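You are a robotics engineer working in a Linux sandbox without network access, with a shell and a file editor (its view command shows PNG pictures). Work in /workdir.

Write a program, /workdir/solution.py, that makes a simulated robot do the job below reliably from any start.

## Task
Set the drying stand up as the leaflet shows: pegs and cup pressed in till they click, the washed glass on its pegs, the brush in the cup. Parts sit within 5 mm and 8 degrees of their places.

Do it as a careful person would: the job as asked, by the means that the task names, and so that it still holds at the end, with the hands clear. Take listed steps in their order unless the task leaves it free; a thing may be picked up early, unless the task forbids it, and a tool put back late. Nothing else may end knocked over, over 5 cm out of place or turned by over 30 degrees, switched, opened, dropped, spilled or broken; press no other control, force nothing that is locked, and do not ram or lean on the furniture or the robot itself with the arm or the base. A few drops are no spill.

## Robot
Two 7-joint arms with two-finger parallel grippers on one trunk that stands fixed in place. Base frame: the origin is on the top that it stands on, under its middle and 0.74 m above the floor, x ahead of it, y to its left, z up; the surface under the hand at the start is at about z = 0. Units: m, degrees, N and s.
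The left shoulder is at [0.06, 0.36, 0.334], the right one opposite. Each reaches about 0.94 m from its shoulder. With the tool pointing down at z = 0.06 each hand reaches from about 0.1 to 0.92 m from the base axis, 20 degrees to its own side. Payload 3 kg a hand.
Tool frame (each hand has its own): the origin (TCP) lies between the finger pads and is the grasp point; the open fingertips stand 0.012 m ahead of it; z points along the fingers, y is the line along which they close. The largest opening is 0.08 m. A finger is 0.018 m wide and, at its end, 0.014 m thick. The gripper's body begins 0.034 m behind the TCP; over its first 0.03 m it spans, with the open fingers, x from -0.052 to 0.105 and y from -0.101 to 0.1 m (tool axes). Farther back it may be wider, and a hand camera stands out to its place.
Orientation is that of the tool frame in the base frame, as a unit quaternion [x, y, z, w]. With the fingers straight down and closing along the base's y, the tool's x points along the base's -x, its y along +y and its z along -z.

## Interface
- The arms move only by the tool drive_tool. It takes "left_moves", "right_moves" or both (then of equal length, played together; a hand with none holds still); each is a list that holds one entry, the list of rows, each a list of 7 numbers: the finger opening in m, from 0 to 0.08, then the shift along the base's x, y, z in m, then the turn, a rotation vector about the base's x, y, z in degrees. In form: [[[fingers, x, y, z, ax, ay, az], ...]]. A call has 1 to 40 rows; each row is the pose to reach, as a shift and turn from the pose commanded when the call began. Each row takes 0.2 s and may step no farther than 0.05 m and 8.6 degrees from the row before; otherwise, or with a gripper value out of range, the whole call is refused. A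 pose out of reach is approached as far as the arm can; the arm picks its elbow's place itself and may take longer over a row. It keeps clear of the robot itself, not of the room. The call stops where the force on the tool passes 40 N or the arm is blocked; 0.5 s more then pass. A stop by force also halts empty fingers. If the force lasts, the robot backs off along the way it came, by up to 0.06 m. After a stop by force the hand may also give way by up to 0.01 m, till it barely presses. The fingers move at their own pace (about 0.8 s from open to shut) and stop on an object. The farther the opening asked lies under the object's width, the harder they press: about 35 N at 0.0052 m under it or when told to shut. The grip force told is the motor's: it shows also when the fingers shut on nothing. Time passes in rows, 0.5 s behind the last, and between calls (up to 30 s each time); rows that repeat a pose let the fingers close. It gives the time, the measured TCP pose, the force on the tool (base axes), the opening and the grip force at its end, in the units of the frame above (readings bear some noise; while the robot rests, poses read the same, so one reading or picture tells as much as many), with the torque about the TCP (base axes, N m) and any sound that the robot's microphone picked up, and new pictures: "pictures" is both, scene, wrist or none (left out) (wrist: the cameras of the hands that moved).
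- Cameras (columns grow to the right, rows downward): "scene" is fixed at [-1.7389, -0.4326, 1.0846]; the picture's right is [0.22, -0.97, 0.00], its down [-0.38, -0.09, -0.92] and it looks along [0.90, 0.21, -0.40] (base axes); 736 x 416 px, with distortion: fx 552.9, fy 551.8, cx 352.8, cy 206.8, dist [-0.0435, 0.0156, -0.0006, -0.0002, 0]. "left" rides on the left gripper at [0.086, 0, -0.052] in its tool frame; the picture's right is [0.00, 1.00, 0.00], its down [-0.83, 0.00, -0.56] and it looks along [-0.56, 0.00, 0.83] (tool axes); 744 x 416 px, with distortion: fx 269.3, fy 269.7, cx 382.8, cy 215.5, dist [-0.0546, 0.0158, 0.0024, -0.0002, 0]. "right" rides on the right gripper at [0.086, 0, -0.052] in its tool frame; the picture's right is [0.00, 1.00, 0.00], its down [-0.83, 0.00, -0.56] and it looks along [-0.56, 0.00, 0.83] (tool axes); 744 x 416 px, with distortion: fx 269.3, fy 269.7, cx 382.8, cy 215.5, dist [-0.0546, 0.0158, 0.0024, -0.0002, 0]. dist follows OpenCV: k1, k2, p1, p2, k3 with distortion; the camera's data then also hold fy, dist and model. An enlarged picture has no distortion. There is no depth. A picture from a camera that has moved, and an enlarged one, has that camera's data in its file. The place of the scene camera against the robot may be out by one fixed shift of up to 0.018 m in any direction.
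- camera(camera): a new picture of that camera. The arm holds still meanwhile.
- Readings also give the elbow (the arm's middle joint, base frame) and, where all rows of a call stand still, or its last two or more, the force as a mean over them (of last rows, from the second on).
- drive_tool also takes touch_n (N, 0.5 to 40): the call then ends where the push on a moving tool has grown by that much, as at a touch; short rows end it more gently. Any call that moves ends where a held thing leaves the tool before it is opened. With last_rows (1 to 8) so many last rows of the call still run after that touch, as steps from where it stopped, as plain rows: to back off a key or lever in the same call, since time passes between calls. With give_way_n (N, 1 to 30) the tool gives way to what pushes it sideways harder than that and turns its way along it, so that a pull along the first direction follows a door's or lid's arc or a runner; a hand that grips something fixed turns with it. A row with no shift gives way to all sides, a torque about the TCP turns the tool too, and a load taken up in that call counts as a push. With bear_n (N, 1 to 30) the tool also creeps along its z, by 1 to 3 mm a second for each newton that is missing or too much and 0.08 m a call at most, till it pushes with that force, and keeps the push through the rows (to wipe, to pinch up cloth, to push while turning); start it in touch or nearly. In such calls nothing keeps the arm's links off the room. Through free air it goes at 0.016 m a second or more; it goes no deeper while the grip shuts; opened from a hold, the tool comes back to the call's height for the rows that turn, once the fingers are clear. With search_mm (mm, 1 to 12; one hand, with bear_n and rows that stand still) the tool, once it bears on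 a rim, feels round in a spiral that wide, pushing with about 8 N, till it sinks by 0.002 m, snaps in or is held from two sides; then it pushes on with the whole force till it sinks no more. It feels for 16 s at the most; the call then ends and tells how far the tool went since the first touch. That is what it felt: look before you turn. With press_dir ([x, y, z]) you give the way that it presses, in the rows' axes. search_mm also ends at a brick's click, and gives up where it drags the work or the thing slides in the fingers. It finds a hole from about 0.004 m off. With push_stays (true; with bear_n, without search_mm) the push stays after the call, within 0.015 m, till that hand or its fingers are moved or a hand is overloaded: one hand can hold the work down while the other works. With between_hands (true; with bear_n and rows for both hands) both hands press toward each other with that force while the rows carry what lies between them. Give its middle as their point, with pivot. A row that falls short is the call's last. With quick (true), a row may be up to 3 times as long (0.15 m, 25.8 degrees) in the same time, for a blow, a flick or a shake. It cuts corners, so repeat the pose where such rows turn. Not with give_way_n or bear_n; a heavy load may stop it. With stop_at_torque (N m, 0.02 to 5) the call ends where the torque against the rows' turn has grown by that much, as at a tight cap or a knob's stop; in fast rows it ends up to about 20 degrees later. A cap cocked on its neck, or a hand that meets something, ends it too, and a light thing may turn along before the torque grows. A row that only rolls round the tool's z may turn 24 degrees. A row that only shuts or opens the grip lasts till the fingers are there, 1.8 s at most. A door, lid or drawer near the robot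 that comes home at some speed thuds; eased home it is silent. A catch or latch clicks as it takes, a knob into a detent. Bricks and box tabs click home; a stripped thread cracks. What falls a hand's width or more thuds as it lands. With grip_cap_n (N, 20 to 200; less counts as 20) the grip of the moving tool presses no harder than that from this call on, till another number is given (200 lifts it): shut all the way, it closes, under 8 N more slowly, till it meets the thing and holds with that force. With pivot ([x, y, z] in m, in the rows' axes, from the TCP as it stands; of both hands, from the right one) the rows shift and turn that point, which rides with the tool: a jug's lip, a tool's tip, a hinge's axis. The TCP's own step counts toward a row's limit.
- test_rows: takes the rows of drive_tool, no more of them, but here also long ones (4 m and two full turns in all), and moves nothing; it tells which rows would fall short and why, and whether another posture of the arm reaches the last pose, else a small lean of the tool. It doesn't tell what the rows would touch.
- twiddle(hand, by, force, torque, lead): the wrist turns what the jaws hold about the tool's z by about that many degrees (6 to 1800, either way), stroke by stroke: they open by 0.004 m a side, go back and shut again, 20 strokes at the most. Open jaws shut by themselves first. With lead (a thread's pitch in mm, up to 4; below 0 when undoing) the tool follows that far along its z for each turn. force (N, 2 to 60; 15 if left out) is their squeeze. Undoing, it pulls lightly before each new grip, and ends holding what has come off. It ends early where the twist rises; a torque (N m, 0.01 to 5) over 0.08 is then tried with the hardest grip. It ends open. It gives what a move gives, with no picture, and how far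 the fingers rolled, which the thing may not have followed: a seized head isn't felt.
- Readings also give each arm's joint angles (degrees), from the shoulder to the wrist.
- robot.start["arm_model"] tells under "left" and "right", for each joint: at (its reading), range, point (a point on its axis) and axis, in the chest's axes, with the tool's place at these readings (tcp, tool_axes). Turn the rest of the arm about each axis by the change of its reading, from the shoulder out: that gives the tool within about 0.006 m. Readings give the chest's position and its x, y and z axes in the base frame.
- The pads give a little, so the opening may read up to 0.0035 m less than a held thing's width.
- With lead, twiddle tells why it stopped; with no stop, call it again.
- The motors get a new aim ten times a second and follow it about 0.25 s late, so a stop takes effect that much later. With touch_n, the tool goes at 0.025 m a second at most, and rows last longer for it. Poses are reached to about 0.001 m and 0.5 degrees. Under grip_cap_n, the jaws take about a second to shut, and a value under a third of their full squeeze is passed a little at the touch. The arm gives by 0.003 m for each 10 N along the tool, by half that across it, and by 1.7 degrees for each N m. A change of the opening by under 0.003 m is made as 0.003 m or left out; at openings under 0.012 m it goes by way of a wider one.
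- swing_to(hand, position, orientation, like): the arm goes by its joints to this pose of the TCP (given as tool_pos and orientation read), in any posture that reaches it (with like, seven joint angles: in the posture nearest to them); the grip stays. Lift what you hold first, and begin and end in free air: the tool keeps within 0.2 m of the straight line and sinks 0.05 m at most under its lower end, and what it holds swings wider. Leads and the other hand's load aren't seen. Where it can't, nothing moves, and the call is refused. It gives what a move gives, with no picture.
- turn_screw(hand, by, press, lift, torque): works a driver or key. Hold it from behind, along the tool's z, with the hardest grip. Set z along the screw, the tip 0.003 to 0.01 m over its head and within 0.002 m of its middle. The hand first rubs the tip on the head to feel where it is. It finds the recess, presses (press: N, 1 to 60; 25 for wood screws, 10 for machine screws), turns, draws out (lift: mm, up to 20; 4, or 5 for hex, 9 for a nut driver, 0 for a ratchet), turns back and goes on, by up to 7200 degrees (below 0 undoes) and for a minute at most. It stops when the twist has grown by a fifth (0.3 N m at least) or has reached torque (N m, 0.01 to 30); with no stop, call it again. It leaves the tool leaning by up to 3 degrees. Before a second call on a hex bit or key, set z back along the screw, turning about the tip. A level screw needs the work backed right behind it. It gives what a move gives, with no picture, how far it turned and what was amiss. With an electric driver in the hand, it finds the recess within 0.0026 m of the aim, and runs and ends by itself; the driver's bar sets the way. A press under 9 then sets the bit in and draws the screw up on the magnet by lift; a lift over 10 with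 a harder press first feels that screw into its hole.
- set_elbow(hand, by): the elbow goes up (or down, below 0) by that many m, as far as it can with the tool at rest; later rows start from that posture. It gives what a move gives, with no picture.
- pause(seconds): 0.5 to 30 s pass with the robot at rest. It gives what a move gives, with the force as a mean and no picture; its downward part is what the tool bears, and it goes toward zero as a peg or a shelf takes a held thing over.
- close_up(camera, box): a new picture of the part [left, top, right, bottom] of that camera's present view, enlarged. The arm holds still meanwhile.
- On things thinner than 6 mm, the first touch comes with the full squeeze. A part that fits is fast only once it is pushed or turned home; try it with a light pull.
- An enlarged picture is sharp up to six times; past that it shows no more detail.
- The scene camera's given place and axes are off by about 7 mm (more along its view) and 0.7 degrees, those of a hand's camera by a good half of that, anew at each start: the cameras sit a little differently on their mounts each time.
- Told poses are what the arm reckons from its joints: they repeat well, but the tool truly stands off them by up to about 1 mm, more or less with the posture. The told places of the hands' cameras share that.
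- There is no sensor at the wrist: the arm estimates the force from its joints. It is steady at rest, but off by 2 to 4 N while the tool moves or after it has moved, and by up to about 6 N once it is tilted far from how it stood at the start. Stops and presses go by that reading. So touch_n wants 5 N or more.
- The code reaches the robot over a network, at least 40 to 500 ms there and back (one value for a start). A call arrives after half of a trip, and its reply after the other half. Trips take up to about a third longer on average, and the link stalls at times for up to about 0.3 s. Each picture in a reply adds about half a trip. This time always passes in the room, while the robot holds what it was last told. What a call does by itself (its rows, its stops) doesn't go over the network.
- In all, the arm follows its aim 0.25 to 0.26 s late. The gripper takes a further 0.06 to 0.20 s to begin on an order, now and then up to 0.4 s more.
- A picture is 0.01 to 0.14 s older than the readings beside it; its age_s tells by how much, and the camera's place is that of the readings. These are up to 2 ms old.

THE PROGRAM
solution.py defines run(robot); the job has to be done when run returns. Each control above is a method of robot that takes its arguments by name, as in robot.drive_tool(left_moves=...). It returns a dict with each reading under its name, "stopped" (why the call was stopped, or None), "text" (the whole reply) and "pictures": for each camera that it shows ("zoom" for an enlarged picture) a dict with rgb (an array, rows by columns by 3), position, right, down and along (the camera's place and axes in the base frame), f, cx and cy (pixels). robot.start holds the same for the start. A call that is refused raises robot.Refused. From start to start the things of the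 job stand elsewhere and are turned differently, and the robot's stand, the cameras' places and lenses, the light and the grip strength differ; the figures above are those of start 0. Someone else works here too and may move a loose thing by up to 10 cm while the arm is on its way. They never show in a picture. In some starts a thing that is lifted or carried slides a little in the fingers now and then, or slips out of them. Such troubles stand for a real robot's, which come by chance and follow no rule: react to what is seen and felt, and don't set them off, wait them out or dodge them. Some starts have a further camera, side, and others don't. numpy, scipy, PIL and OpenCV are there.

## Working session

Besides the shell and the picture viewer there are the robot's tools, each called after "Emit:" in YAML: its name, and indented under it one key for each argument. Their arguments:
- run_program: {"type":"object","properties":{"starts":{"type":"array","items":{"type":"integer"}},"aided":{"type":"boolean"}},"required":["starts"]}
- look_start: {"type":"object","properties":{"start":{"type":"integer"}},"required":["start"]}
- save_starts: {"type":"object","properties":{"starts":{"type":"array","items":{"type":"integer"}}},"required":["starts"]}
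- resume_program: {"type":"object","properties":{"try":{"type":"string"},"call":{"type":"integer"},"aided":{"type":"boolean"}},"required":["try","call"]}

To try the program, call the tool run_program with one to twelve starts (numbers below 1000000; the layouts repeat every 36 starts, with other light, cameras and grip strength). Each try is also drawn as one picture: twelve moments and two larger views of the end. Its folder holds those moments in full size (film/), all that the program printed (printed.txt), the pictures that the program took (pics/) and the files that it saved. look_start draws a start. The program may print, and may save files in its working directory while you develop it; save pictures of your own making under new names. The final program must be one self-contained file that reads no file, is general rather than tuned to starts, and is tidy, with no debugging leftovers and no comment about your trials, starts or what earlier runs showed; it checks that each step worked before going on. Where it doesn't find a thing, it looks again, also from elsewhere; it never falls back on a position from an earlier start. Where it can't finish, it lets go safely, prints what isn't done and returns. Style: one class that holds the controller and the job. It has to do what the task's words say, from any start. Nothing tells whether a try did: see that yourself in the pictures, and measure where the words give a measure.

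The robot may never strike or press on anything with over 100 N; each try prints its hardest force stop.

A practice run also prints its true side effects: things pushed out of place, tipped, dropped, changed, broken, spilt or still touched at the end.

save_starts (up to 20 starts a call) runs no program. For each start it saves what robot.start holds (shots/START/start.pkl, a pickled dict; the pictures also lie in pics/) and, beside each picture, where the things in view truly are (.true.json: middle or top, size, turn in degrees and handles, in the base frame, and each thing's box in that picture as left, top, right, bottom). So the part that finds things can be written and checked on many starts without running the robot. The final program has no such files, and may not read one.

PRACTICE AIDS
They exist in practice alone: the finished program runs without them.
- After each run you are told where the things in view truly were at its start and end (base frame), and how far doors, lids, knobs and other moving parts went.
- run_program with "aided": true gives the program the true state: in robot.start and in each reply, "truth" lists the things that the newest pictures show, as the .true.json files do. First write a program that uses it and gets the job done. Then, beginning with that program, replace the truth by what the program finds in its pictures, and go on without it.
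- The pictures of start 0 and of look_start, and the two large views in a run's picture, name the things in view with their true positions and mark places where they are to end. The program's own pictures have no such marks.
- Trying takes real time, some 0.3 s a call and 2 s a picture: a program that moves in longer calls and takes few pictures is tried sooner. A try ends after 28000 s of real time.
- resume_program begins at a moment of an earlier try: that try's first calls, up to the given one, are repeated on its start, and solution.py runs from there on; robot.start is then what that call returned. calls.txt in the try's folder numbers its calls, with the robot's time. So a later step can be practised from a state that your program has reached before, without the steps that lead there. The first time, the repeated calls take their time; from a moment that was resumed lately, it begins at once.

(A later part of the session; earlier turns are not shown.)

```bash
cd /workdir && cat src/g_job.py
```

```text
    def check_load(self, hand, about=()):
        """Checks with the hand's own camera how the held part sits, unless the fingers hide it; a slide is a setback."""
        load, tool = self.held[hand], self.tool(hand)
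        name, expected = load.part.name, tool @ load.pose
        view = self.look(hand, np.vstack([points_of(name, expected), *about]))
        if load.confirmed and agreement(view, name, expected)[0] < 0.25:
            return view
        pose = fit_part([view], name, expected, 0.003, (0.001,) * 3 + (0.015,) * 3)
        if agreement(view, name, pose)[1] < PLAIN:
            pose = max([pose] + slid_fits(view, name, expected, tool),
                       key=lambda fit: agreement(view, name, fit)[1] + 0.05 * (fit is pose) - 3 * apart(name, fit, expected))
        if not shows(view, name, pose):
            raise Setback(f"the {name} is not seen in the {hand} hand")
        load.pose, load.part.pose = np.linalg.inv(tool) @ pose, pose
        if apart(name, pose, expected) > 0.003:
            raise Setback(f"the {name} has slid in the {hand} hand")
        blot(view.free, view, points_of(name, pose))
        return view

    def measure_load(self, hand):
        """Shows the held part from the side to the other hand's camera, since its own hardly sees how the part leans."""
        self.go(hand, SHOWING)
        load, tool = self.held[hand], self.tool(hand)
        name, expected = load.part.name, tool @ load.pose
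        view = self.look(other_hand(hand), points_of(name, expected))
        pose = max(slid_fits(view, name, expected, tool), key=lambda fit: agreement(view, name, fit)[1] - 3 * apart(name, fit, expected))
        if not shows(view, name, pose):
            raise Setback(f"the {name} is not seen in the {hand} hand")
        view = self.look(hand, points_of(name, pose))
        pose = fit_part([view], name, pose, 0.003, (0.0015,) * 3 + (0.015, 0.002, 0.015), tool[:3, :3])
        load.pose, load.part.pose = np.linalg.inv(tool) @ pose, pose
        load.sure, load.confirmed = True, apart(name, pose, expected) < 0.002

    def sight(self, view, name, place):
        """The pose at which a part is home, as a view shows its socket or the part that is to carry it."""
        support = place.support
        if support:
            shade(view, self.clutter([support]))
            pose = fit_part([view], support.name, support.pose, 0.004, (0.0015, 0.0015, 0.0004, 0.03, 0.03, 0.03))
            return pose @ frame(origin=(SEATS[name] - SEATS[support.name]) * UP)
        rings = into(self.stand, SOCKETS)
        for socket in np.argsort(np.linalg.norm(rings - rings[place.socket], axis=1)):
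            middle = None if socket in self.filled else ring_middle(view, rings[socket], 0.005)
            if middle is not None:
                return moved(place.pose, middle - rings[socket])
        return place.pose

    # ----- Handling -----

    def close_on(self, hand, part, goal, shift, grip):
        """Comes in to the goal from the shifted pose and shuts the fingers on the part there."""
        opening = self.opening[hand]
        self.drive(hand, moved(goal, shift))
        self.drive(hand, goal, touch_n=7)
        if self.distance_to(hand, goal) < 0.003:
            self.drive(hand, opening=0, rest=3, grip_cap_n=20 if "glass" in part.name else 200)
            if -0.0045 < self.width(hand) - grip.width < 0.002:
                short = out_of(self.tool(hand), goal[None, :3, 3])[0] * (1, 0, 1)
                self.held[hand] = Record(part=part, pose=moved(np.linalg.inv(grip.pose), short), width=grip.width,
                                         sure=True, confirmed=False, tries=0 if grip.skew else TRIES)
                return
            self.drive(hand, opening=opening)
        self.tried += [(hand, goal)] * 2
        if not self.held[other_hand(hand)]:
            self.doubt(part)
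        self.drive(hand, moved(goal, shift))
        raise Setback(f"the {hand} hand did not get hold of the {part.name}")

    def let_go(self, hand, opening, shift):
        """Opens the fingers and takes the hand away."""
        load, self.held[hand] = self.held[hand], None
        load.part.pose = self.tool(hand) @ load.pose
        self.drive(hand, opening=opening)
        self.drive(hand, moved(self.tool(hand), shift), step=0.015)

    def take(self, stance, part):
        """Picks a part up from where it rests, once a look from near by has shown that it is still there."""
        hand = stance.hand
        self.drive(hand, opening=stance.opening)
        self.go(hand, stance.over)
        pose = self.review(self.look(hand), part)
        goal, planned, part.pose = pose @ np.linalg.inv(part.pose) @ stance.pose, part.pose, pose
        if apart(part.name, pose, planned) > 0.006:
            raise Setback(f"the {part.name} lies otherwise than it seemed")
        self.close_on(hand, part, goal, stance.shift, stance.grip)
        self.drive(hand, moved(goal, stance.shift), step=0.012)

    def hand_over(self, giver, meeting):
        """Passes a part to the other hand, which takes it by a grip that puts it in."""
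        taker, load = other_hand(giver), self.held[giver]
        part = load.part
        self.go(giver, meeting.give)
        self.check_load(giver)
        self.drive(taker, opening=meeting.grip.width + SPARE)
        self.travel(taker, meeting.over)
        view = self.look(taker, points_of(part.name, part.pose))
        pose = fit_part([view], part.name, part.pose, 0.004, (0.002,) * 3 + (0.03,) * 3)
        if self.width(giver) < EMPTY or not shows(view, part.name, pose) or apart(part.name, pose, part.pose) > 0.005:
            raise Setback(f"the {part.name} has moved in the {giver} hand")
        self.close_on(taker, part, pose @ meeting.grip.pose, 0.06 * pose[:3, 2], meeting.grip)
        self.let_go(giver, load.width + SPARE, -0.09 * self.tool(giver)[:3, 2])

    def aim(self, hand, home, height):
        """The tool pose that has the held part in line with its home, that far above it."""
        pose = self.tool(hand) @ self.held[hand].pose
        spin = Rotation.align_vectors([home[:3, 2]], [pose[:3, 2]])[0].as_matrix()
        return frame(spin @ pose[:3, :3], home[:3, 3] + height * home[:3, 2]) @ np.linalg.inv(self.held[hand].pose)

    def is_home(self, hand, home):
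        return (self.tool(hand) @ self.held[hand].pose)[2, 3] < home[2, 3] + 0.004

    def press_in(self, hand, home):
        """Presses the held part into its socket and tells whether it is fast: it clicked, or it holds a light pull."""
        for feel in ({"search_mm": 4}, {}):
            self.drive(hand, rest=10, bear_n=30, press_dir=(-UP).tolist(), **feel)
            if "snap" in self.now["text"] or "click" in self.now["text"].partition("heard")[2]:
                return True
            if not self.is_home(hand, home):
                return False
        self.drive(hand, moved(self.tool(hand), 0.012 * UP), touch_n=7)
        return self.is_home(hand, home)

    def slip_on(self, hand, home):
        """Lowers the held part onto its peg or into the cup, and tells whether it is down.

        A part that leans would lever its support out, so it feels round only once its pose in the hand is confirmed.
        """
        self.drive(hand, self.aim(hand, home, -0.004), touch_n=5)
        if not self.is_home(hand, home) and self.held[hand].confirmed:
            self.drive(hand, rest=3, bear_n=8, search_mm=3, press_dir=(-home[:3, 2]).tolist())
        return self.is_home(hand, home)

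    def put(self, stance, place):
        """Brings the held part over its place, puts it in, lets go and looks whether it sits there."""
        hand, part = stance.hand, self.held[stance.hand].part
        self.go(hand, stance.over)
        about = points_of(place.support.name, place.support.pose) if place.support else into(self.stand, SOCKETS[[place.socket]])
        home = self.sight(self.check_load(hand, about), part.name, place)
        try:
            self.drive(hand, self.aim(hand, home, place.entry + 0.005), touch_n=7)
            self.check_load(hand)
            self.drive(hand, self.aim(hand, home, place.entry + 0.003), touch_n=7)
            if not (self.slip_on if place.support else self.press_in)(hand, home):
                raise Setback(f"the {part.name} does not go in")
        except Setback:
            self.drive(hand, moved(self.tool(hand), (stance.pose[2, 3] + place.rise - self.tool(hand)[2, 3]) * UP), touch_n=20)
            raise
        self.let_go(hand, stance.opening, stance.shift)
        seen = self.sits(part, home, self.look(hand, points_of(part.name, home)))
        if not (seen or self.sits(part, home, self.view_from(hand, home[:3, 3], 0.22, (-60, -20, 20, 60), (30,), (90, 135, 225, 270)))):
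            self.doubt(part)
            raise Setback(f"the {part.name} does not sit in its place")
        part.done, self.filled[place.socket] = True, part

    def sits(self, part, home, view):
        """Whether a view shows the part at its home."""
        if view is None:
            return False
        shade(view, self.clutter([part]))
        part.pose = fit_part([view], part.name, home, 0.004, (0.002, 0.002, 0.0005, 0.04, 0.04, 0.04))
        return shows(view, part.name, part.pose) and apart(part.name, part.pose, home) < 0.005

    def set_down(self, hand, place=None):
        """Puts the held part down on a free spot."""
        stance, part = self.plan_rest(hand, place), self.held[hand].part
        if stance is None:
            raise Setback(f"there is no spot for the {part.name}")
        self.go(hand, stance.over)
        self.drive(hand, moved(stance.pose, 0.012 * unit(stance.shift)), touch_n=7)
        self.drive(hand, moved(self.tool(hand), -0.018 * UP), touch_n=5)
        self.let_go(hand, stance.opening, stance.shift)
        self.doubt(part)

    # ----- The job -----

    def place(self, name, socket):
        """Where a part belongs, what carries it there, and how far above its place it begins to go in."""
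        support = self.filled.get(socket)
        entry = (SEATS[support.name] + KINDS[support.name].length if support else 0) - SEATS[name]
        return Record(pose=self.stand @ frame(origin=SOCKETS[socket] + SEATS[name] * UP), socket=socket,
                      support=support, entry=entry, rise=entry + (0.033 if support else 0.047))

    def fetch(self, name, place):
        """Picks up the loose part of that kind that is easiest to get to its place, or else to move to a better spot."""
        loose = [part for part in self.parts if part.name == name and not part.done]
        if not self.surveyed or not any(part.sure for part in loose):
            self.survey()
        loose = [part for part in loose if part.sure]
        offers = [(stance.cost, stance, part) for part in loose if (stance := self.plan_take(part, place))]
        if all(cost > DETOUR for cost, _, _ in offers):
            offers += [(stance.cost + DETOUR, stance, part) for part in loose if (stance := self.plan_lift(part))]
        if not offers:
            for part in loose:
                self.doubt(part)
            raise Setback(f"the {name} is out of reach" if loose else f"the {name} was not found")
        self.take(*min(offers, key=lambda offer: offer[0])[1:])

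    def advance(self, name, place):
        """Does what comes next in getting a part to its place."""
        hand = next((hand for hand in HANDS if self.held[hand]), None)
        if hand is None:
            return self.fetch(name, place)
        load, grip = self.held[hand], self.grip_of(hand)
        if load.tries > 0:
            if not load.sure:
                return self.measure_load(hand)
            if stance := self.plan_put(hand, load.part, place, [grip]):
                return self.put(stance, place)
            if meeting := self.plan_handover(hand, load.part, place, grip):
                return self.hand_over(hand, meeting)
        return self.set_down(hand, place)

    def regroup(self):
        """After a setback, finds out whether the hands still have what they held."""
        self.now = self.robot.pause(seconds=1.0)
        for hand, load in self.held.items():
            if load and self.width(hand) < EMPTY:
                pose, self.held[hand] = self.tool(hand) @ load.pose, None
                if not self.held[other_hand(hand)]:
                    load.part.pose = moved(pose, -self.height_of(load.part.name, pose) * UP)
                    self.doubt(load.part)
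            elif load:
                load.sure, load.tries = False, load.tries - 1

    def step(self, name, socket):
        """Gets a part of that kind to its place, trying anew after each setback."""
        place, trouble = self.place(name, socket), Setback(f"the {name} did not get to its place")
        self.tried = []
        for _ in range(ROUNDS):
            try:
                self.advance(name, place)
            except Setback as setback:
                trouble = setback
                self.regroup()
            if self.filled.get(socket) is not place.support:
                return
        raise trouble

    def get_ready(self):
        for hand in HANDS:
            self.drive(hand, opening=0.014)
        self.travel("right", PARKED)
        self.survey(self.calibrate(self.find_stand()))

    def clear_hand(self, hand):
        """Puts down what a hand still holds, if need be right where it is, and parks the arm."""
        for attempt in range(4):
            try:
                if self.held[hand] and attempt < 2:
                    self.set_down(hand)
                elif self.held[hand]:
                    self.drive(hand, moved(self.tool(hand), -self.tool(hand)[2, 3] * UP), touch_n=5)
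                    self.let_go(hand, self.held[hand].width + SPARE, 0.08 * UP)
                return self.travel(hand, PARKED)
            except Setback:
                self.regroup()
        print(f"The {hand} arm could not be parked.")

    def work(self):
        left = list(STEPS)
        try:
            self.get_ready()
            while left:
                self.step(*left[0])
                left.pop(0)
        except Setback as setback:
            print(f"Stopped, as {setback}. Not in place: {', '.join(name for name, _ in left)}.")
        for hand in sorted(HANDS, key=lambda hand: self.tool(hand)[2, 3]):
            self.clear_hand(hand)
```

Emit:
run_program:
  starts: [16,25,28,29]
  aided: true

```text
start 16: the program ran to its end; ended at 885 s after 335 calls; force stops 0; side effects: none; picture: runs/024_start16/film.png
truly, at the start (base frame, m): green glass downstem middle [0.396, -0.214, 0.057], turned -169.0 degrees; blue glass mouth tube middle [0.216, -0.262, 0.054], turned 35.0 degrees; orange glass bowl middle [0.532, -0.289, 0.035], turned 95.0 degrees; purple glass reducer middle [0.481, -0.26, 0.036], turned 169.0 degrees; pink glass bowl middle [0.32, -0.227, 0.034], turned 59.0 degrees; red stem brush middle [0.275, -0.188, 0.075], turned -90.0 degrees; long white peg middle [0.26, 0.197, 0.032], turned -69.0 degrees; long white peg middle [0.365, 0.29, 0.031], turned 5.0 degrees; short yellow peg middle [0.398, 0.354, 0.03], turned 69.0 degrees; short yellow peg middle [0.444, 0.215, 0.03], turned 161.0 degrees; short yellow peg middle [0.229, 0.125, 0.03], turned -26.0 degrees; black brush cup middle [0.363, 0.151, 0.024], turned 17.0 degrees; drying stand leaflet middle [0.622, 0.002, 0.144], turned -90.0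 degrees; blue work board middle [0.465, 0.002, 0.021], turned -90.0 degrees; slate drying base middle [0.355, 0.002, 0.021], turned -90.0 degrees
truly, at the end (base frame, m): green glass downstem middle [0.396, -0.214, 0.057], turned -169.0 degrees; blue glass mouth tube middle [0.216, -0.262, 0.054], turned 35.0 degrees; orange glass bowl middle [0.532, -0.289, 0.035], turned 95.0 degrees; purple glass reducer middle [0.481, -0.26, 0.036], turned 169.0 degrees; pink glass bowl middle [0.32, -0.227, 0.034], turned 59.0 degrees; red stem brush middle [0.275, -0.188, 0.075], turned -90.0 degrees; long white peg middle [0.329, 0.436, 0.013], turned 114.0 degrees; long white peg middle [0.342, -0.46, 0.013], turned 75.0 degrees; short yellow peg middle [0.397, 0.354, 0.03], turned 69.0 degrees; short yellow peg middle [0.444, 0.215, 0.03], turned 161.0 degrees; short yellow peg middle [0.229, 0.125, 0.03], turned -26.0 degrees; black brush cup middle [0.375, 0.152, 0.041], turned 16.0 degrees
done 0 setbacks 18 snaps 1 Stopped, as the long peg does not go in. Not in place: long peg, long peg, cup, short peg, short peg, short peg, green glass, blue glass, brush, orange glass, purple glass, pink glass.

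start 25: the program ran to its end; ended at 870 s after 336 calls; force stops 0; side effects: none; picture: runs/024_start25/film.png
truly, at the start (base frame, m): green glass downstem middle [0.22, -0.199, 0.057], turned 164.0 degrees; blue glass mouth tube middle [0.538, -0.257, 0.054], turned -78.0 degrees; orange glass bowl middle [0.407, -0.205, 0.035], turned -100.0 degrees; purple glass reducer middle [0.451, -0.143, 0.036], turned 70.0 degrees; pink glass bowl middle [0.338, -0.108, 0.034], turned 2.0 degrees; red stem brush middle [0.275, -0.138, 0.075], turned -90.0 degrees; long white peg middle [0.237, 0.312, 0.024], turned 148.0 degrees; long white peg middle [0.283, 0.461, 0.013], turned 126.0 degrees; short yellow peg middle [0.34, 0.308, 0.03], turned -80.0 degrees; short yellow peg middle [0.209, 0.388, 0.03], turned -109.0 degrees; short yellow peg middle [0.219, 0.167, 0.03], turned 85.0 degrees; black brush cup middle [0.434, 0.226, 0.024], turned -34.0 degrees; drying stand leaflet middle [0.622, 0.052, 0.144], turned -90.0 degrees; blue work board middle [0.465, 0.052, 0.021], turned -90.0 degrees; slate drying base middle [0.355, 0.052, 0.021], turned -90.0 degrees
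truly, at the end (base frame, m): green glass downstem middle [0.22, -0.199, 0.057], turned 164.0 degrees; blue glass mouth tube middle [0.538, -0.257, 0.054], turned -78.0 degrees; orange glass bowl middle [0.407, -0.205, 0.035], turned -100.0 degrees; purple glass reducer middle [0.451, -0.143, 0.036], turned 70.0 degrees; pink glass bowl middle [0.338, -0.108, 0.034], turned 2.0 degrees; red stem brush middle [0.275, -0.138, 0.075], turned -90.0 degrees; long white peg middle [0.237, 0.312, 0.024], turned 148.0 degrees; long white peg middle [0.417, 0.513, 0.013], turned 131.0 degrees; short yellow peg middle [0.34, 0.308, 0.03], turned -80.0 degrees; short yellow peg middle [0.21, 0.388, 0.03], turned -109.0 degrees; short yellow peg middle [0.219, 0.167, 0.03], turned 85.0 degrees; black brush cup middle [0.434, 0.226, 0.024], turned -34.0 degrees
done 0 setbacks 18 snaps 1 Stopped, as the long peg does not go in. Not in place: long peg, long peg, cup, short peg, short peg, short peg, green glass, blue glass, brush, orange glass, purple glass, pink glass.

start 28: the program ran to its end; ended at 1045 s after 386 calls; force stops 0; side effects: none; picture: runs/024_start28/film.png
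truly, at the start (base frame, m): green glass downstem middle [0.228, -0.214, 0.057], turned 102.0 degrees; blue glass mouth tube middle [0.298, -0.237, 0.054], turned 128.0 degrees; purple glass reducer middle [0.496, -0.248, 0.036], turned -138.0 degrees; pink glass bowl middle [0.395, -0.227, 0.034], turned 82.0 degrees; red stem brush middle [0.275, -0.188, 0.075], turned -90.0 degrees; long white peg middle [0.342, 0.407, 0.013], turned -169.0 degrees; long white peg middle [0.217, 0.244, 0.017], turned 82.0 degrees; short yellow peg middle [0.223, 0.085, 0.03], turned -108.0 degrees; short yellow peg middle [0.32, 0.327, 0.03], turned 91.0 degrees; short yellow peg middle [0.255, 0.154, 0.025], turned -51.0 degrees; black brush cup middle [0.437, 0.269, 0.024], turned -41.0 degrees; drying stand leaflet middle [0.622, 0.002, 0.144], turned -90.0 degrees; blue work board middle [0.465, 0.002, 0.021], turned -90.0 degrees; slate drying base middle [0.355, 0.002, 0.021], turned -90.0 degrees
truly, at the end (base frame, m): green glass downstem middle [0.228, -0.214, 0.057], turned 102.0 degrees; blue glass mouth tube middle [0.298, -0.237, 0.054], turned 128.0 degrees; purple glass reducer middle [0.496, -0.248, 0.036], turned -139.0 degrees; pink glass bowl middle [0.395, -0.227, 0.034], turned 82.0 degrees; red stem brush middle [0.275, -0.188, 0.075], turned -90.0 degrees; long white peg middle [0.396, 0.061, 0.066], turned 16.0 degrees; long white peg middle [0.333, 0.439, 0.013], turned -75.0 degrees; short yellow peg middle [0.223, 0.085, 0.03], turned -108.0 degrees; short yellow peg middle [0.32, 0.327, 0.03], turned 91.0 degrees; short yellow peg middle [0.255, 0.154, 0.025], turned -51.0 degrees; black brush cup middle [0.437, 0.269, 0.024], turned -41.0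 degrees
done 1 setbacks 17 snaps 2 Stopped, as the long peg does not go in. Not in place: long peg, cup, short peg, short peg, short peg, green glass, blue glass, brush, orange glass, purple glass, pink glass.

start 29: the program ran to its end; ended at 985 s after 402 calls; force stops 0; side effects: none; picture: runs/024_start29/film.png
truly, at the start (base frame, m): green glass downstem middle [0.487, -0.386, 0.057], turned 23.0 degrees; blue glass mouth tube middle [0.524, -0.444, 0.054], turned 70.0 degrees; orange glass bowl middle [0.297, -0.374, 0.035], turned 57.0 degrees; purple glass reducer middle [0.384, -0.495, 0.012], turned 180.0 degrees; pink glass bowl middle [0.21, -0.435, 0.034], turned 41.0 degrees; red stem brush middle [0.275, -0.288, 0.075], turned -90.0 degrees; long white peg middle [0.375, 0.29, 0.017], turned -18.0 degrees; long white peg middle [0.444, 0.102, 0.024], turned 149.0 degrees; short yellow peg middle [0.221, 0.057, 0.03], turned -175.0 degrees; short yellow peg middle [0.443, 0.253, 0.03], turned 172.0 degrees; short yellow peg middle [0.313, 0.199, 0.035], turned -90.0 degrees; black brush cup middle [0.328, -0.245, 0.024], turned 101.0 degrees; drying stand leaflet middle [0.622, -0.098, 0.144], turned -90.0 degrees; blue work board middle [0.465, -0.098, 0.021], turned -90.0 degrees; slate drying base middle [0.355, -0.098, 0.021], turned -90.0 degrees
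truly, at the end (base frame, m): green glass downstem middle [0.487, -0.386, 0.057], turned 23.0 degrees; blue glass mouth tube middle [0.524, -0.444, 0.054], turned 70.0 degrees; orange glass bowl middle [0.297, -0.374, 0.035], turned 57.0 degrees; purple glass reducer middle [0.384, -0.495, 0.012], turned 180.0 degrees; pink glass bowl middle [0.21, -0.435, 0.034], turned 41.0 degrees; red stem brush middle [0.275, -0.288, 0.075], turned -90.0 degrees; long white peg middle [0.395, -0.037, 0.066], turned 1.0 degrees; long white peg middle [0.416, 0.344, 0.013], turned -64.0 degrees; short yellow peg middle [0.221, 0.057, 0.03], turned -175.0 degrees; short yellow peg middle [0.443, 0.253, 0.03], turned 172.0 degrees; short yellow peg middle [0.313, 0.199, 0.035], turned -90.0 degrees; black brush cup middle [0.3, -0.277, 0.024], turned -147.0 degrees
done 1 setbacks 17 snaps 2 Stopped, as the long peg does not go in. Not in place: long peg, cup, short peg, short peg, short peg, green glass, blue glass, brush, orange glass, purple glass, pink glass.
```

```bash
cd /workdir && cat lg.py; sed -n 1,40p runs/024_start16/log.txt | cut -c1-250; cat dev.py | head -80
```

```text
import pickle,sys,numpy as np,types
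np.set_printoptions(precision=1,suppress=True,linewidth=220)
D=pickle.load(open(f'runs/{sys.argv[1]}/data.pkl','rb'))
for a in sys.argv[2:]:
  lo,hi=map(int,a.split('-'))
  for n,k,a,r in D['log']:
    if lo<=n<=hi:
        h='left' if 'left_moves' in a else 'right' if 'right_moves' in a else a.get('hand') or a.get('camera')
        o=np.array(a[h+'_moves'][0][-1])[:4]*1000 if k=='drive_tool' else ''
        if r is None: print(n,k,h,'REFUSED');continue
        if h and k in('drive_tool','swing_to'): print(n,k[:5],h[0],o,a.get('touch_n',''),np.array(r[h+'_tool_pos'])*1000,'F',r[h+'_ft_force'],'w',r[h+'_gripper_width'],r[h+'_grip_force'],np.array(r[h+'_joint angles']).round().astype(int),(r['stopped'] or '')[:110])
        else: print(n,k,h)
[18] survey 
[31]   survey 
[31] step ===== long peg 0 cpu 53 real 193
[31] take right  final=False w=0.038 h=0.018 lean=-90 skew=0 cost=3.0 open=0.054 shift=[ 0.  0. 65.] at [305.7 214.2  28.9]
[36] close_on right e0.81 err [-0.2  0.2 -0.4] tilt 86.5/86
[40] hand_over 
[42]   check_load right e0.90 err [-1.1  0.4  0. ] tilt 75.0/75 foot [18.3 -0.   2.8] axis [-57.3  -0.   -0.1]
[45] close_on left e0.60 err [0.1 0.1 0.4] tilt 75.0/75
[50] put left cost 0.2
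[54]   check_load left e0.92 err [0.3 0.7 0.3] tilt 0.3/0 foot [ 0.3  0.4 75.6] axis [ -0.1  -0.  -57.3]
[54]   sight [0.2 0.1 0. ] axis [0. 0.]
[56]   check_load left e0.97 err [0.1 0.6 1.1] tilt 0.2/0 foot [ 0.5  0.4 75.6] axis [ -0.   -0.1 -57.3]
   [58] drive left [7] [389.4  76.7 101.3] F [1.9, -0.1, -2.0] w 0.0061 43.9 
   [59] drive left [30, [-0.0, -0.0, -1.0]] [390.3  77.5  96.2] F [-2.4, 2.2, 8.0] w 0.0063 44.0 the left tool went since the first touch: [0.0008, 0.001, -0.0031]
   [60] drive left [30, [-0.0, -0.0, -1.0]] [390.6  76.2  92. ] F [-6.2, 2.0, 31.5] w 0.0063 44.2 heard: snap
[62]  SETBACK the left hand fell short: None
[63] take left  final=True w=0.007 h=0.075 lean=0 skew=0 cost=0.2 open=0.023 shift=[ 0. -0. 65.] at [390.7  76.6  16.4]
[66] close_on left e0.90 err [ 0.8 -0.6 -2.4] tilt 0.4/1
[70] put left cost 0.2
   [71] swing left [] [390.7  76.6 155.8] F [1.2, 0.0, -0.9] w 0.0061 44.1 heard: pop
[72]  SETBACK the long peg has slid in the left hand
[76]   measure_load left e0.77 err [ 0.1 -0.2  0.1] tilt 80.1/80 foot [ 8.1  0.7 72.8] axis [ -6.1  -0.1 -57. ] confirmed True
[76] put left cost 0.3
[78]   check_load left e0.94 err [ 0.6 -0.   0.5] tilt 0.3/1 foot [ 8.5  0.  72.8] axis [ -6.1  -0.1 -57. ]
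[78]   sight [0. 0. 0.] axis [0. 0.]
   [79] drive left [7] [389.   77.1 124.9] F [1.1, -0.5, 1.4] w 0.0061 44.1 
[80]   check_load left e0.94 err [ 0.8 -0.2  0.4] tilt 0.1/0 foot [ 8.4 -0.2 72.9] axis [ -6.    0.1 -57. ]
   [81] drive left [7] [389.1  77.1 124.9] F [-0.7, 0.3, -0.1] w 0.0061 43.6 
   [82] drive left [7] [389.1  77.  124.9] F [0.3, -0.3, 1.7] w 0.0061 43.9 
   [83] drive left [30, [-0.0, -0.0, -1.0]] [389.5  77.  123.1] F [5.1, 1.3, 7.5] w 0.0063 44.0 the left tool went since the first touch: [0.0, 0.0002, -0.0016]
[84]  SETBACK the long peg does not go in
[88]   measure_load left e0.76 err [-0.1 -0.1  0.6] tilt 79.7/80 foot [ 1.8  0.5 72.3] axis [ -1.3  -0.2 -57.3] confirmed False
[88] put left cost 0.3
[90]   check_load left e0.93 err [0.7 0.  1. ] tilt 0.3/0 foot [ 2.  -0.2 72.5] axis [ -1.4  -0.  -57.3]
[90]   sight [0. 0. 0.] axis [0. 0.]
   [91] drive left [7] [389.6  76.7 123.9] F [2.0, -0.5, 1.1] w 0.0063 44.3 
[92]   check_load left e0.95 err [ 0.6 -0.2  0.6] tilt 0.5/1 foot [ 1.6 -0.6 72.5] axis [ -1.2   0.2 -57.3]
   [93] drive left [7] [389.6  77.  123.9] F [1.5, 0.7, 0.9] w 0.0063 44.0 
   [94] drive left [7] [389.7  77.  123.9] F [0.8, 0.5, 1.7] w 0.0063 43.9 
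   [95] drive left [30, [-0.0, -0.0, -1.0]] [389.9  77.  122.3] F [1.5, -2.7, 7.5] w 0.0063 43.5 the left tool went since the first touch: [0.0001, 0.0001, -0.0015]


import pickle,time,resource,traceback,re as _re
np.set_printoptions(precision=1,suppress=True,linewidth=200)
NM={'long white peg':'long peg','short yellow peg':'short peg','black brush cup':'cup','red stem brush':'brush'}
def kname(n): return NM.get(n) or (n.split()[0]+' glass' if 'glass' in n else None)
class Spy:
    def __init__(s,robot): s.r=robot;s.start=robot.start;s.Refused=robot.Refused;s.n=0;s.truth=robot.start.get('truth');s.verbose=False;s.seen=[];s.T={};s.log=[]
    def __getattr__(s,k):
        f=getattr(s.r,k)
        def g(**a):
            s.n+=1;t=time.time()
            try: r=f(**a)
            except s.Refused as e: print(f'   [{s.n}] REFUSED {k} {e}',np.array(a.get('like',[])),flush=True);s.log.append((s.n,k,a,None));raise
            s.log.append((s.n,k,a,{k:v for k,v in r.items() if k not in('pictures','text')}))
            s.T[k]=s.T.get(k,0)+time.time()-t
            if r.get('truth'): s.truth=r['truth'];s.seen=s.seen[-200:]+r['truth']
            h='left' if 'left_moves' in a else 'right' if 'right_moves' in a else a.get('hand')
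            opts={k:v for k,v in a.items() if k not in('left_moves','right_moves','position','orientation','like','hand')}
            extra=[l for l in r['text'].split('\n') if not _re.match(r'(left|right|time_s|chest|truth|head pan)',l)]
            if k=='drive_tool' and ('bear_n' in opts or 'rest' in opts or r['stopped']) or (h and r['stopped']) or s.verbose or any('heard' in l for l in extra):
                print(f"   [{s.n}] {k[:5]} {h} {list(opts.values())[:2]}",*([np.array(r[h+'_tool_pos'])*1000,'F',r[h+'_ft_force'],'w',r[h+'_gripper_width'],r[h+'_grip_force']] if h else []),_re.sub(r'; the commanded.*|stopped in row \d+ \(\w+ hand\): |the force on the tool changed by as much as was asked','',' | '.join(extra))[:300],flush=True)
            return r
        return g
def err(J,name,pose,axes=np.eye(3)):
    ts=[t for t in J.robot.truth or [] if kname(t['name'])==name]
    if not ts or pose is None: return 'no truth'
    m=middle_of(name,pose);t=min(ts,key=lambda t:np.linalg.norm(m-t['centre']))
    return f"err {(m-t['centre'])@axes*1000} tilt {angle(pose[:3,2],UP):.1f}/{t['tilt']}"
def dev(robot):
    J=DryingStand(Spy(robot));J.VS=[];look=J.look
    def spy(*a,**k):
        v=look(*a,**k);J.last=v
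        r=Record(**{k:x for k,x in vars(v).items() if k in('hand','told','dist','focal','middle','bodies')})
        r.png=cv2.imencode('.png',v.rgb)[1];r.truth=J.robot.truth;r.call=J.robot.n;r.held={h:l and (l.part.name,l.pose,l.width) for h,l in J.held.items()}
        r.parts=[(p.name,p.pose,p.done) for p in J.parts];r.stand=J.stand;r.caller=traceback.extract_stack()[-2].name
        J.VS.append(r);return v
    J.look=spy
    def wrap(name,before=None,after=None,err=False):
        f=getattr(J,name)
        def g(*a,**k):
            t=time.process_time()
            if before: print(f'[{J.robot.n}]',name,before(*a,**k),flush=True)
            try: r=f(*a,**k)
            except Setback as e:
                if err: print(f'[{J.robot.n}]  SETBACK',e,flush=True)
                raise
            if after and (x:=after(r,*a,**k)) is not None: print(f'[{J.robot.n}]  ',name,x,flush=True)
            return r
        setattr(J,name,g)
    def lean(p): return round(np.degrees(np.arctan2(-p[0,2],-p[2,2])))
    def ed(n,p): return f"e{agreement(J.last,n,p)[1]:.2f}"
    def load(r,h,*a,**k):
        l=J.held[h];n=l.part.name;J.develop(J.last)
        out=f"{h} {ed(n,l.part.pose)} {err(J,n,l.part.pose,J.tool(h)[:3,:3])} foot {l.pose[:3,3]*1000} axis {np.degrees(l.pose[:3,2])}"
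        blot(J.last.free,J.last,points_of(n,l.part.pose));return out
    def desc(st): return f"{st.hand} {'P' if abs(st.grip.pose[2,1])>0.9 else ''} final={getattr(st,'final','LIFT')} w={st.grip.width} h={st.grip.pose[2,3]:.3f} lean={lean(st.grip.pose)} skew={st.grip.skew} cost={st.cost:.1f} open={st.opening:.3f} shift={st.shift*1000}"
    wrap('check_load',after=load)
    wrap('measure_load',after=lambda r,h:load(r,h)+f' confirmed {J.held[h].confirmed}')
    wrap('step',before=lambda n,s:f'===== {n} {s} cpu {time.process_time():.0f} real {time.time()-T0:.0f}')
    wrap('advance',err=True)
    wrap('take',before=lambda st,p:f"{desc(st)} at {p.pose[:3,3]*1000}")
    wrap('close_on',before=lambda h,p,*a:f"{h} {ed(p.name,p.pose)} {err(J,p.name,p.pose)}")
    wrap('hand_over',before=lambda *a:'')
    wrap('set_down',before=lambda *a:'')
    wrap('survey',before=lambda *a:'',after=lambda *a:' '.join(f"{p.name[:3]}:{err(J,p.name,p.pose)[4:]};" for p in J.parts if not p.done and (p.pose is None or bad(J,p))))
    wrap('locate',after=lambda r,v,ps,e:f"{ps[0].name} unsure {[None if p.pose is None else round(float(likeness(v,p.name,p.pose)),2) for p in ps if not p.sure]}" if any(not p.sure for p in ps) else None)
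    wrap('doubt',before=lambda p:p.name)
    wrap('sight',after=lambda r,v,n,pl:f"{(r-pl.pose)[:3,3]*1000} axis {np.degrees(r[:2,2])}")
    wrap('put',before=lambda st,pl:f'{st.hand} cost {st.cost:.1f}')
    wrap('sits',after=lambda r,p,home,v:f"{r} {ed(p.name,p.pose)} apart {apart(p.name,p.pose,home)*1000:.1f} {err(J,p.name,p.pose)}")
    return J
def bad(J,p):
    ts=[t for t in J.robot.seen if kname(t['name'])==p.name]
    return ts and min(np.linalg.norm(middle_of(p.name,p.pose)-t['centre']) for t in ts)>0.004
T0=time.time()
def save(J):
    pickle.dump(dict(views=J.VS,stand=J.stand,mount=J.mount,white=J.white,parts=J.parts,start=J.robot.start,log=J.robot.log),open('data.pkl','wb'))
    print('cpu',round(time.process_time()),'MB',resource.getrusage(0).ru_maxrss//1024,'views',len(J.VS),'calls',J.robot.n,{k:round(v) for k,v in J.robot.T.items()})
def restore(robot,path):
```

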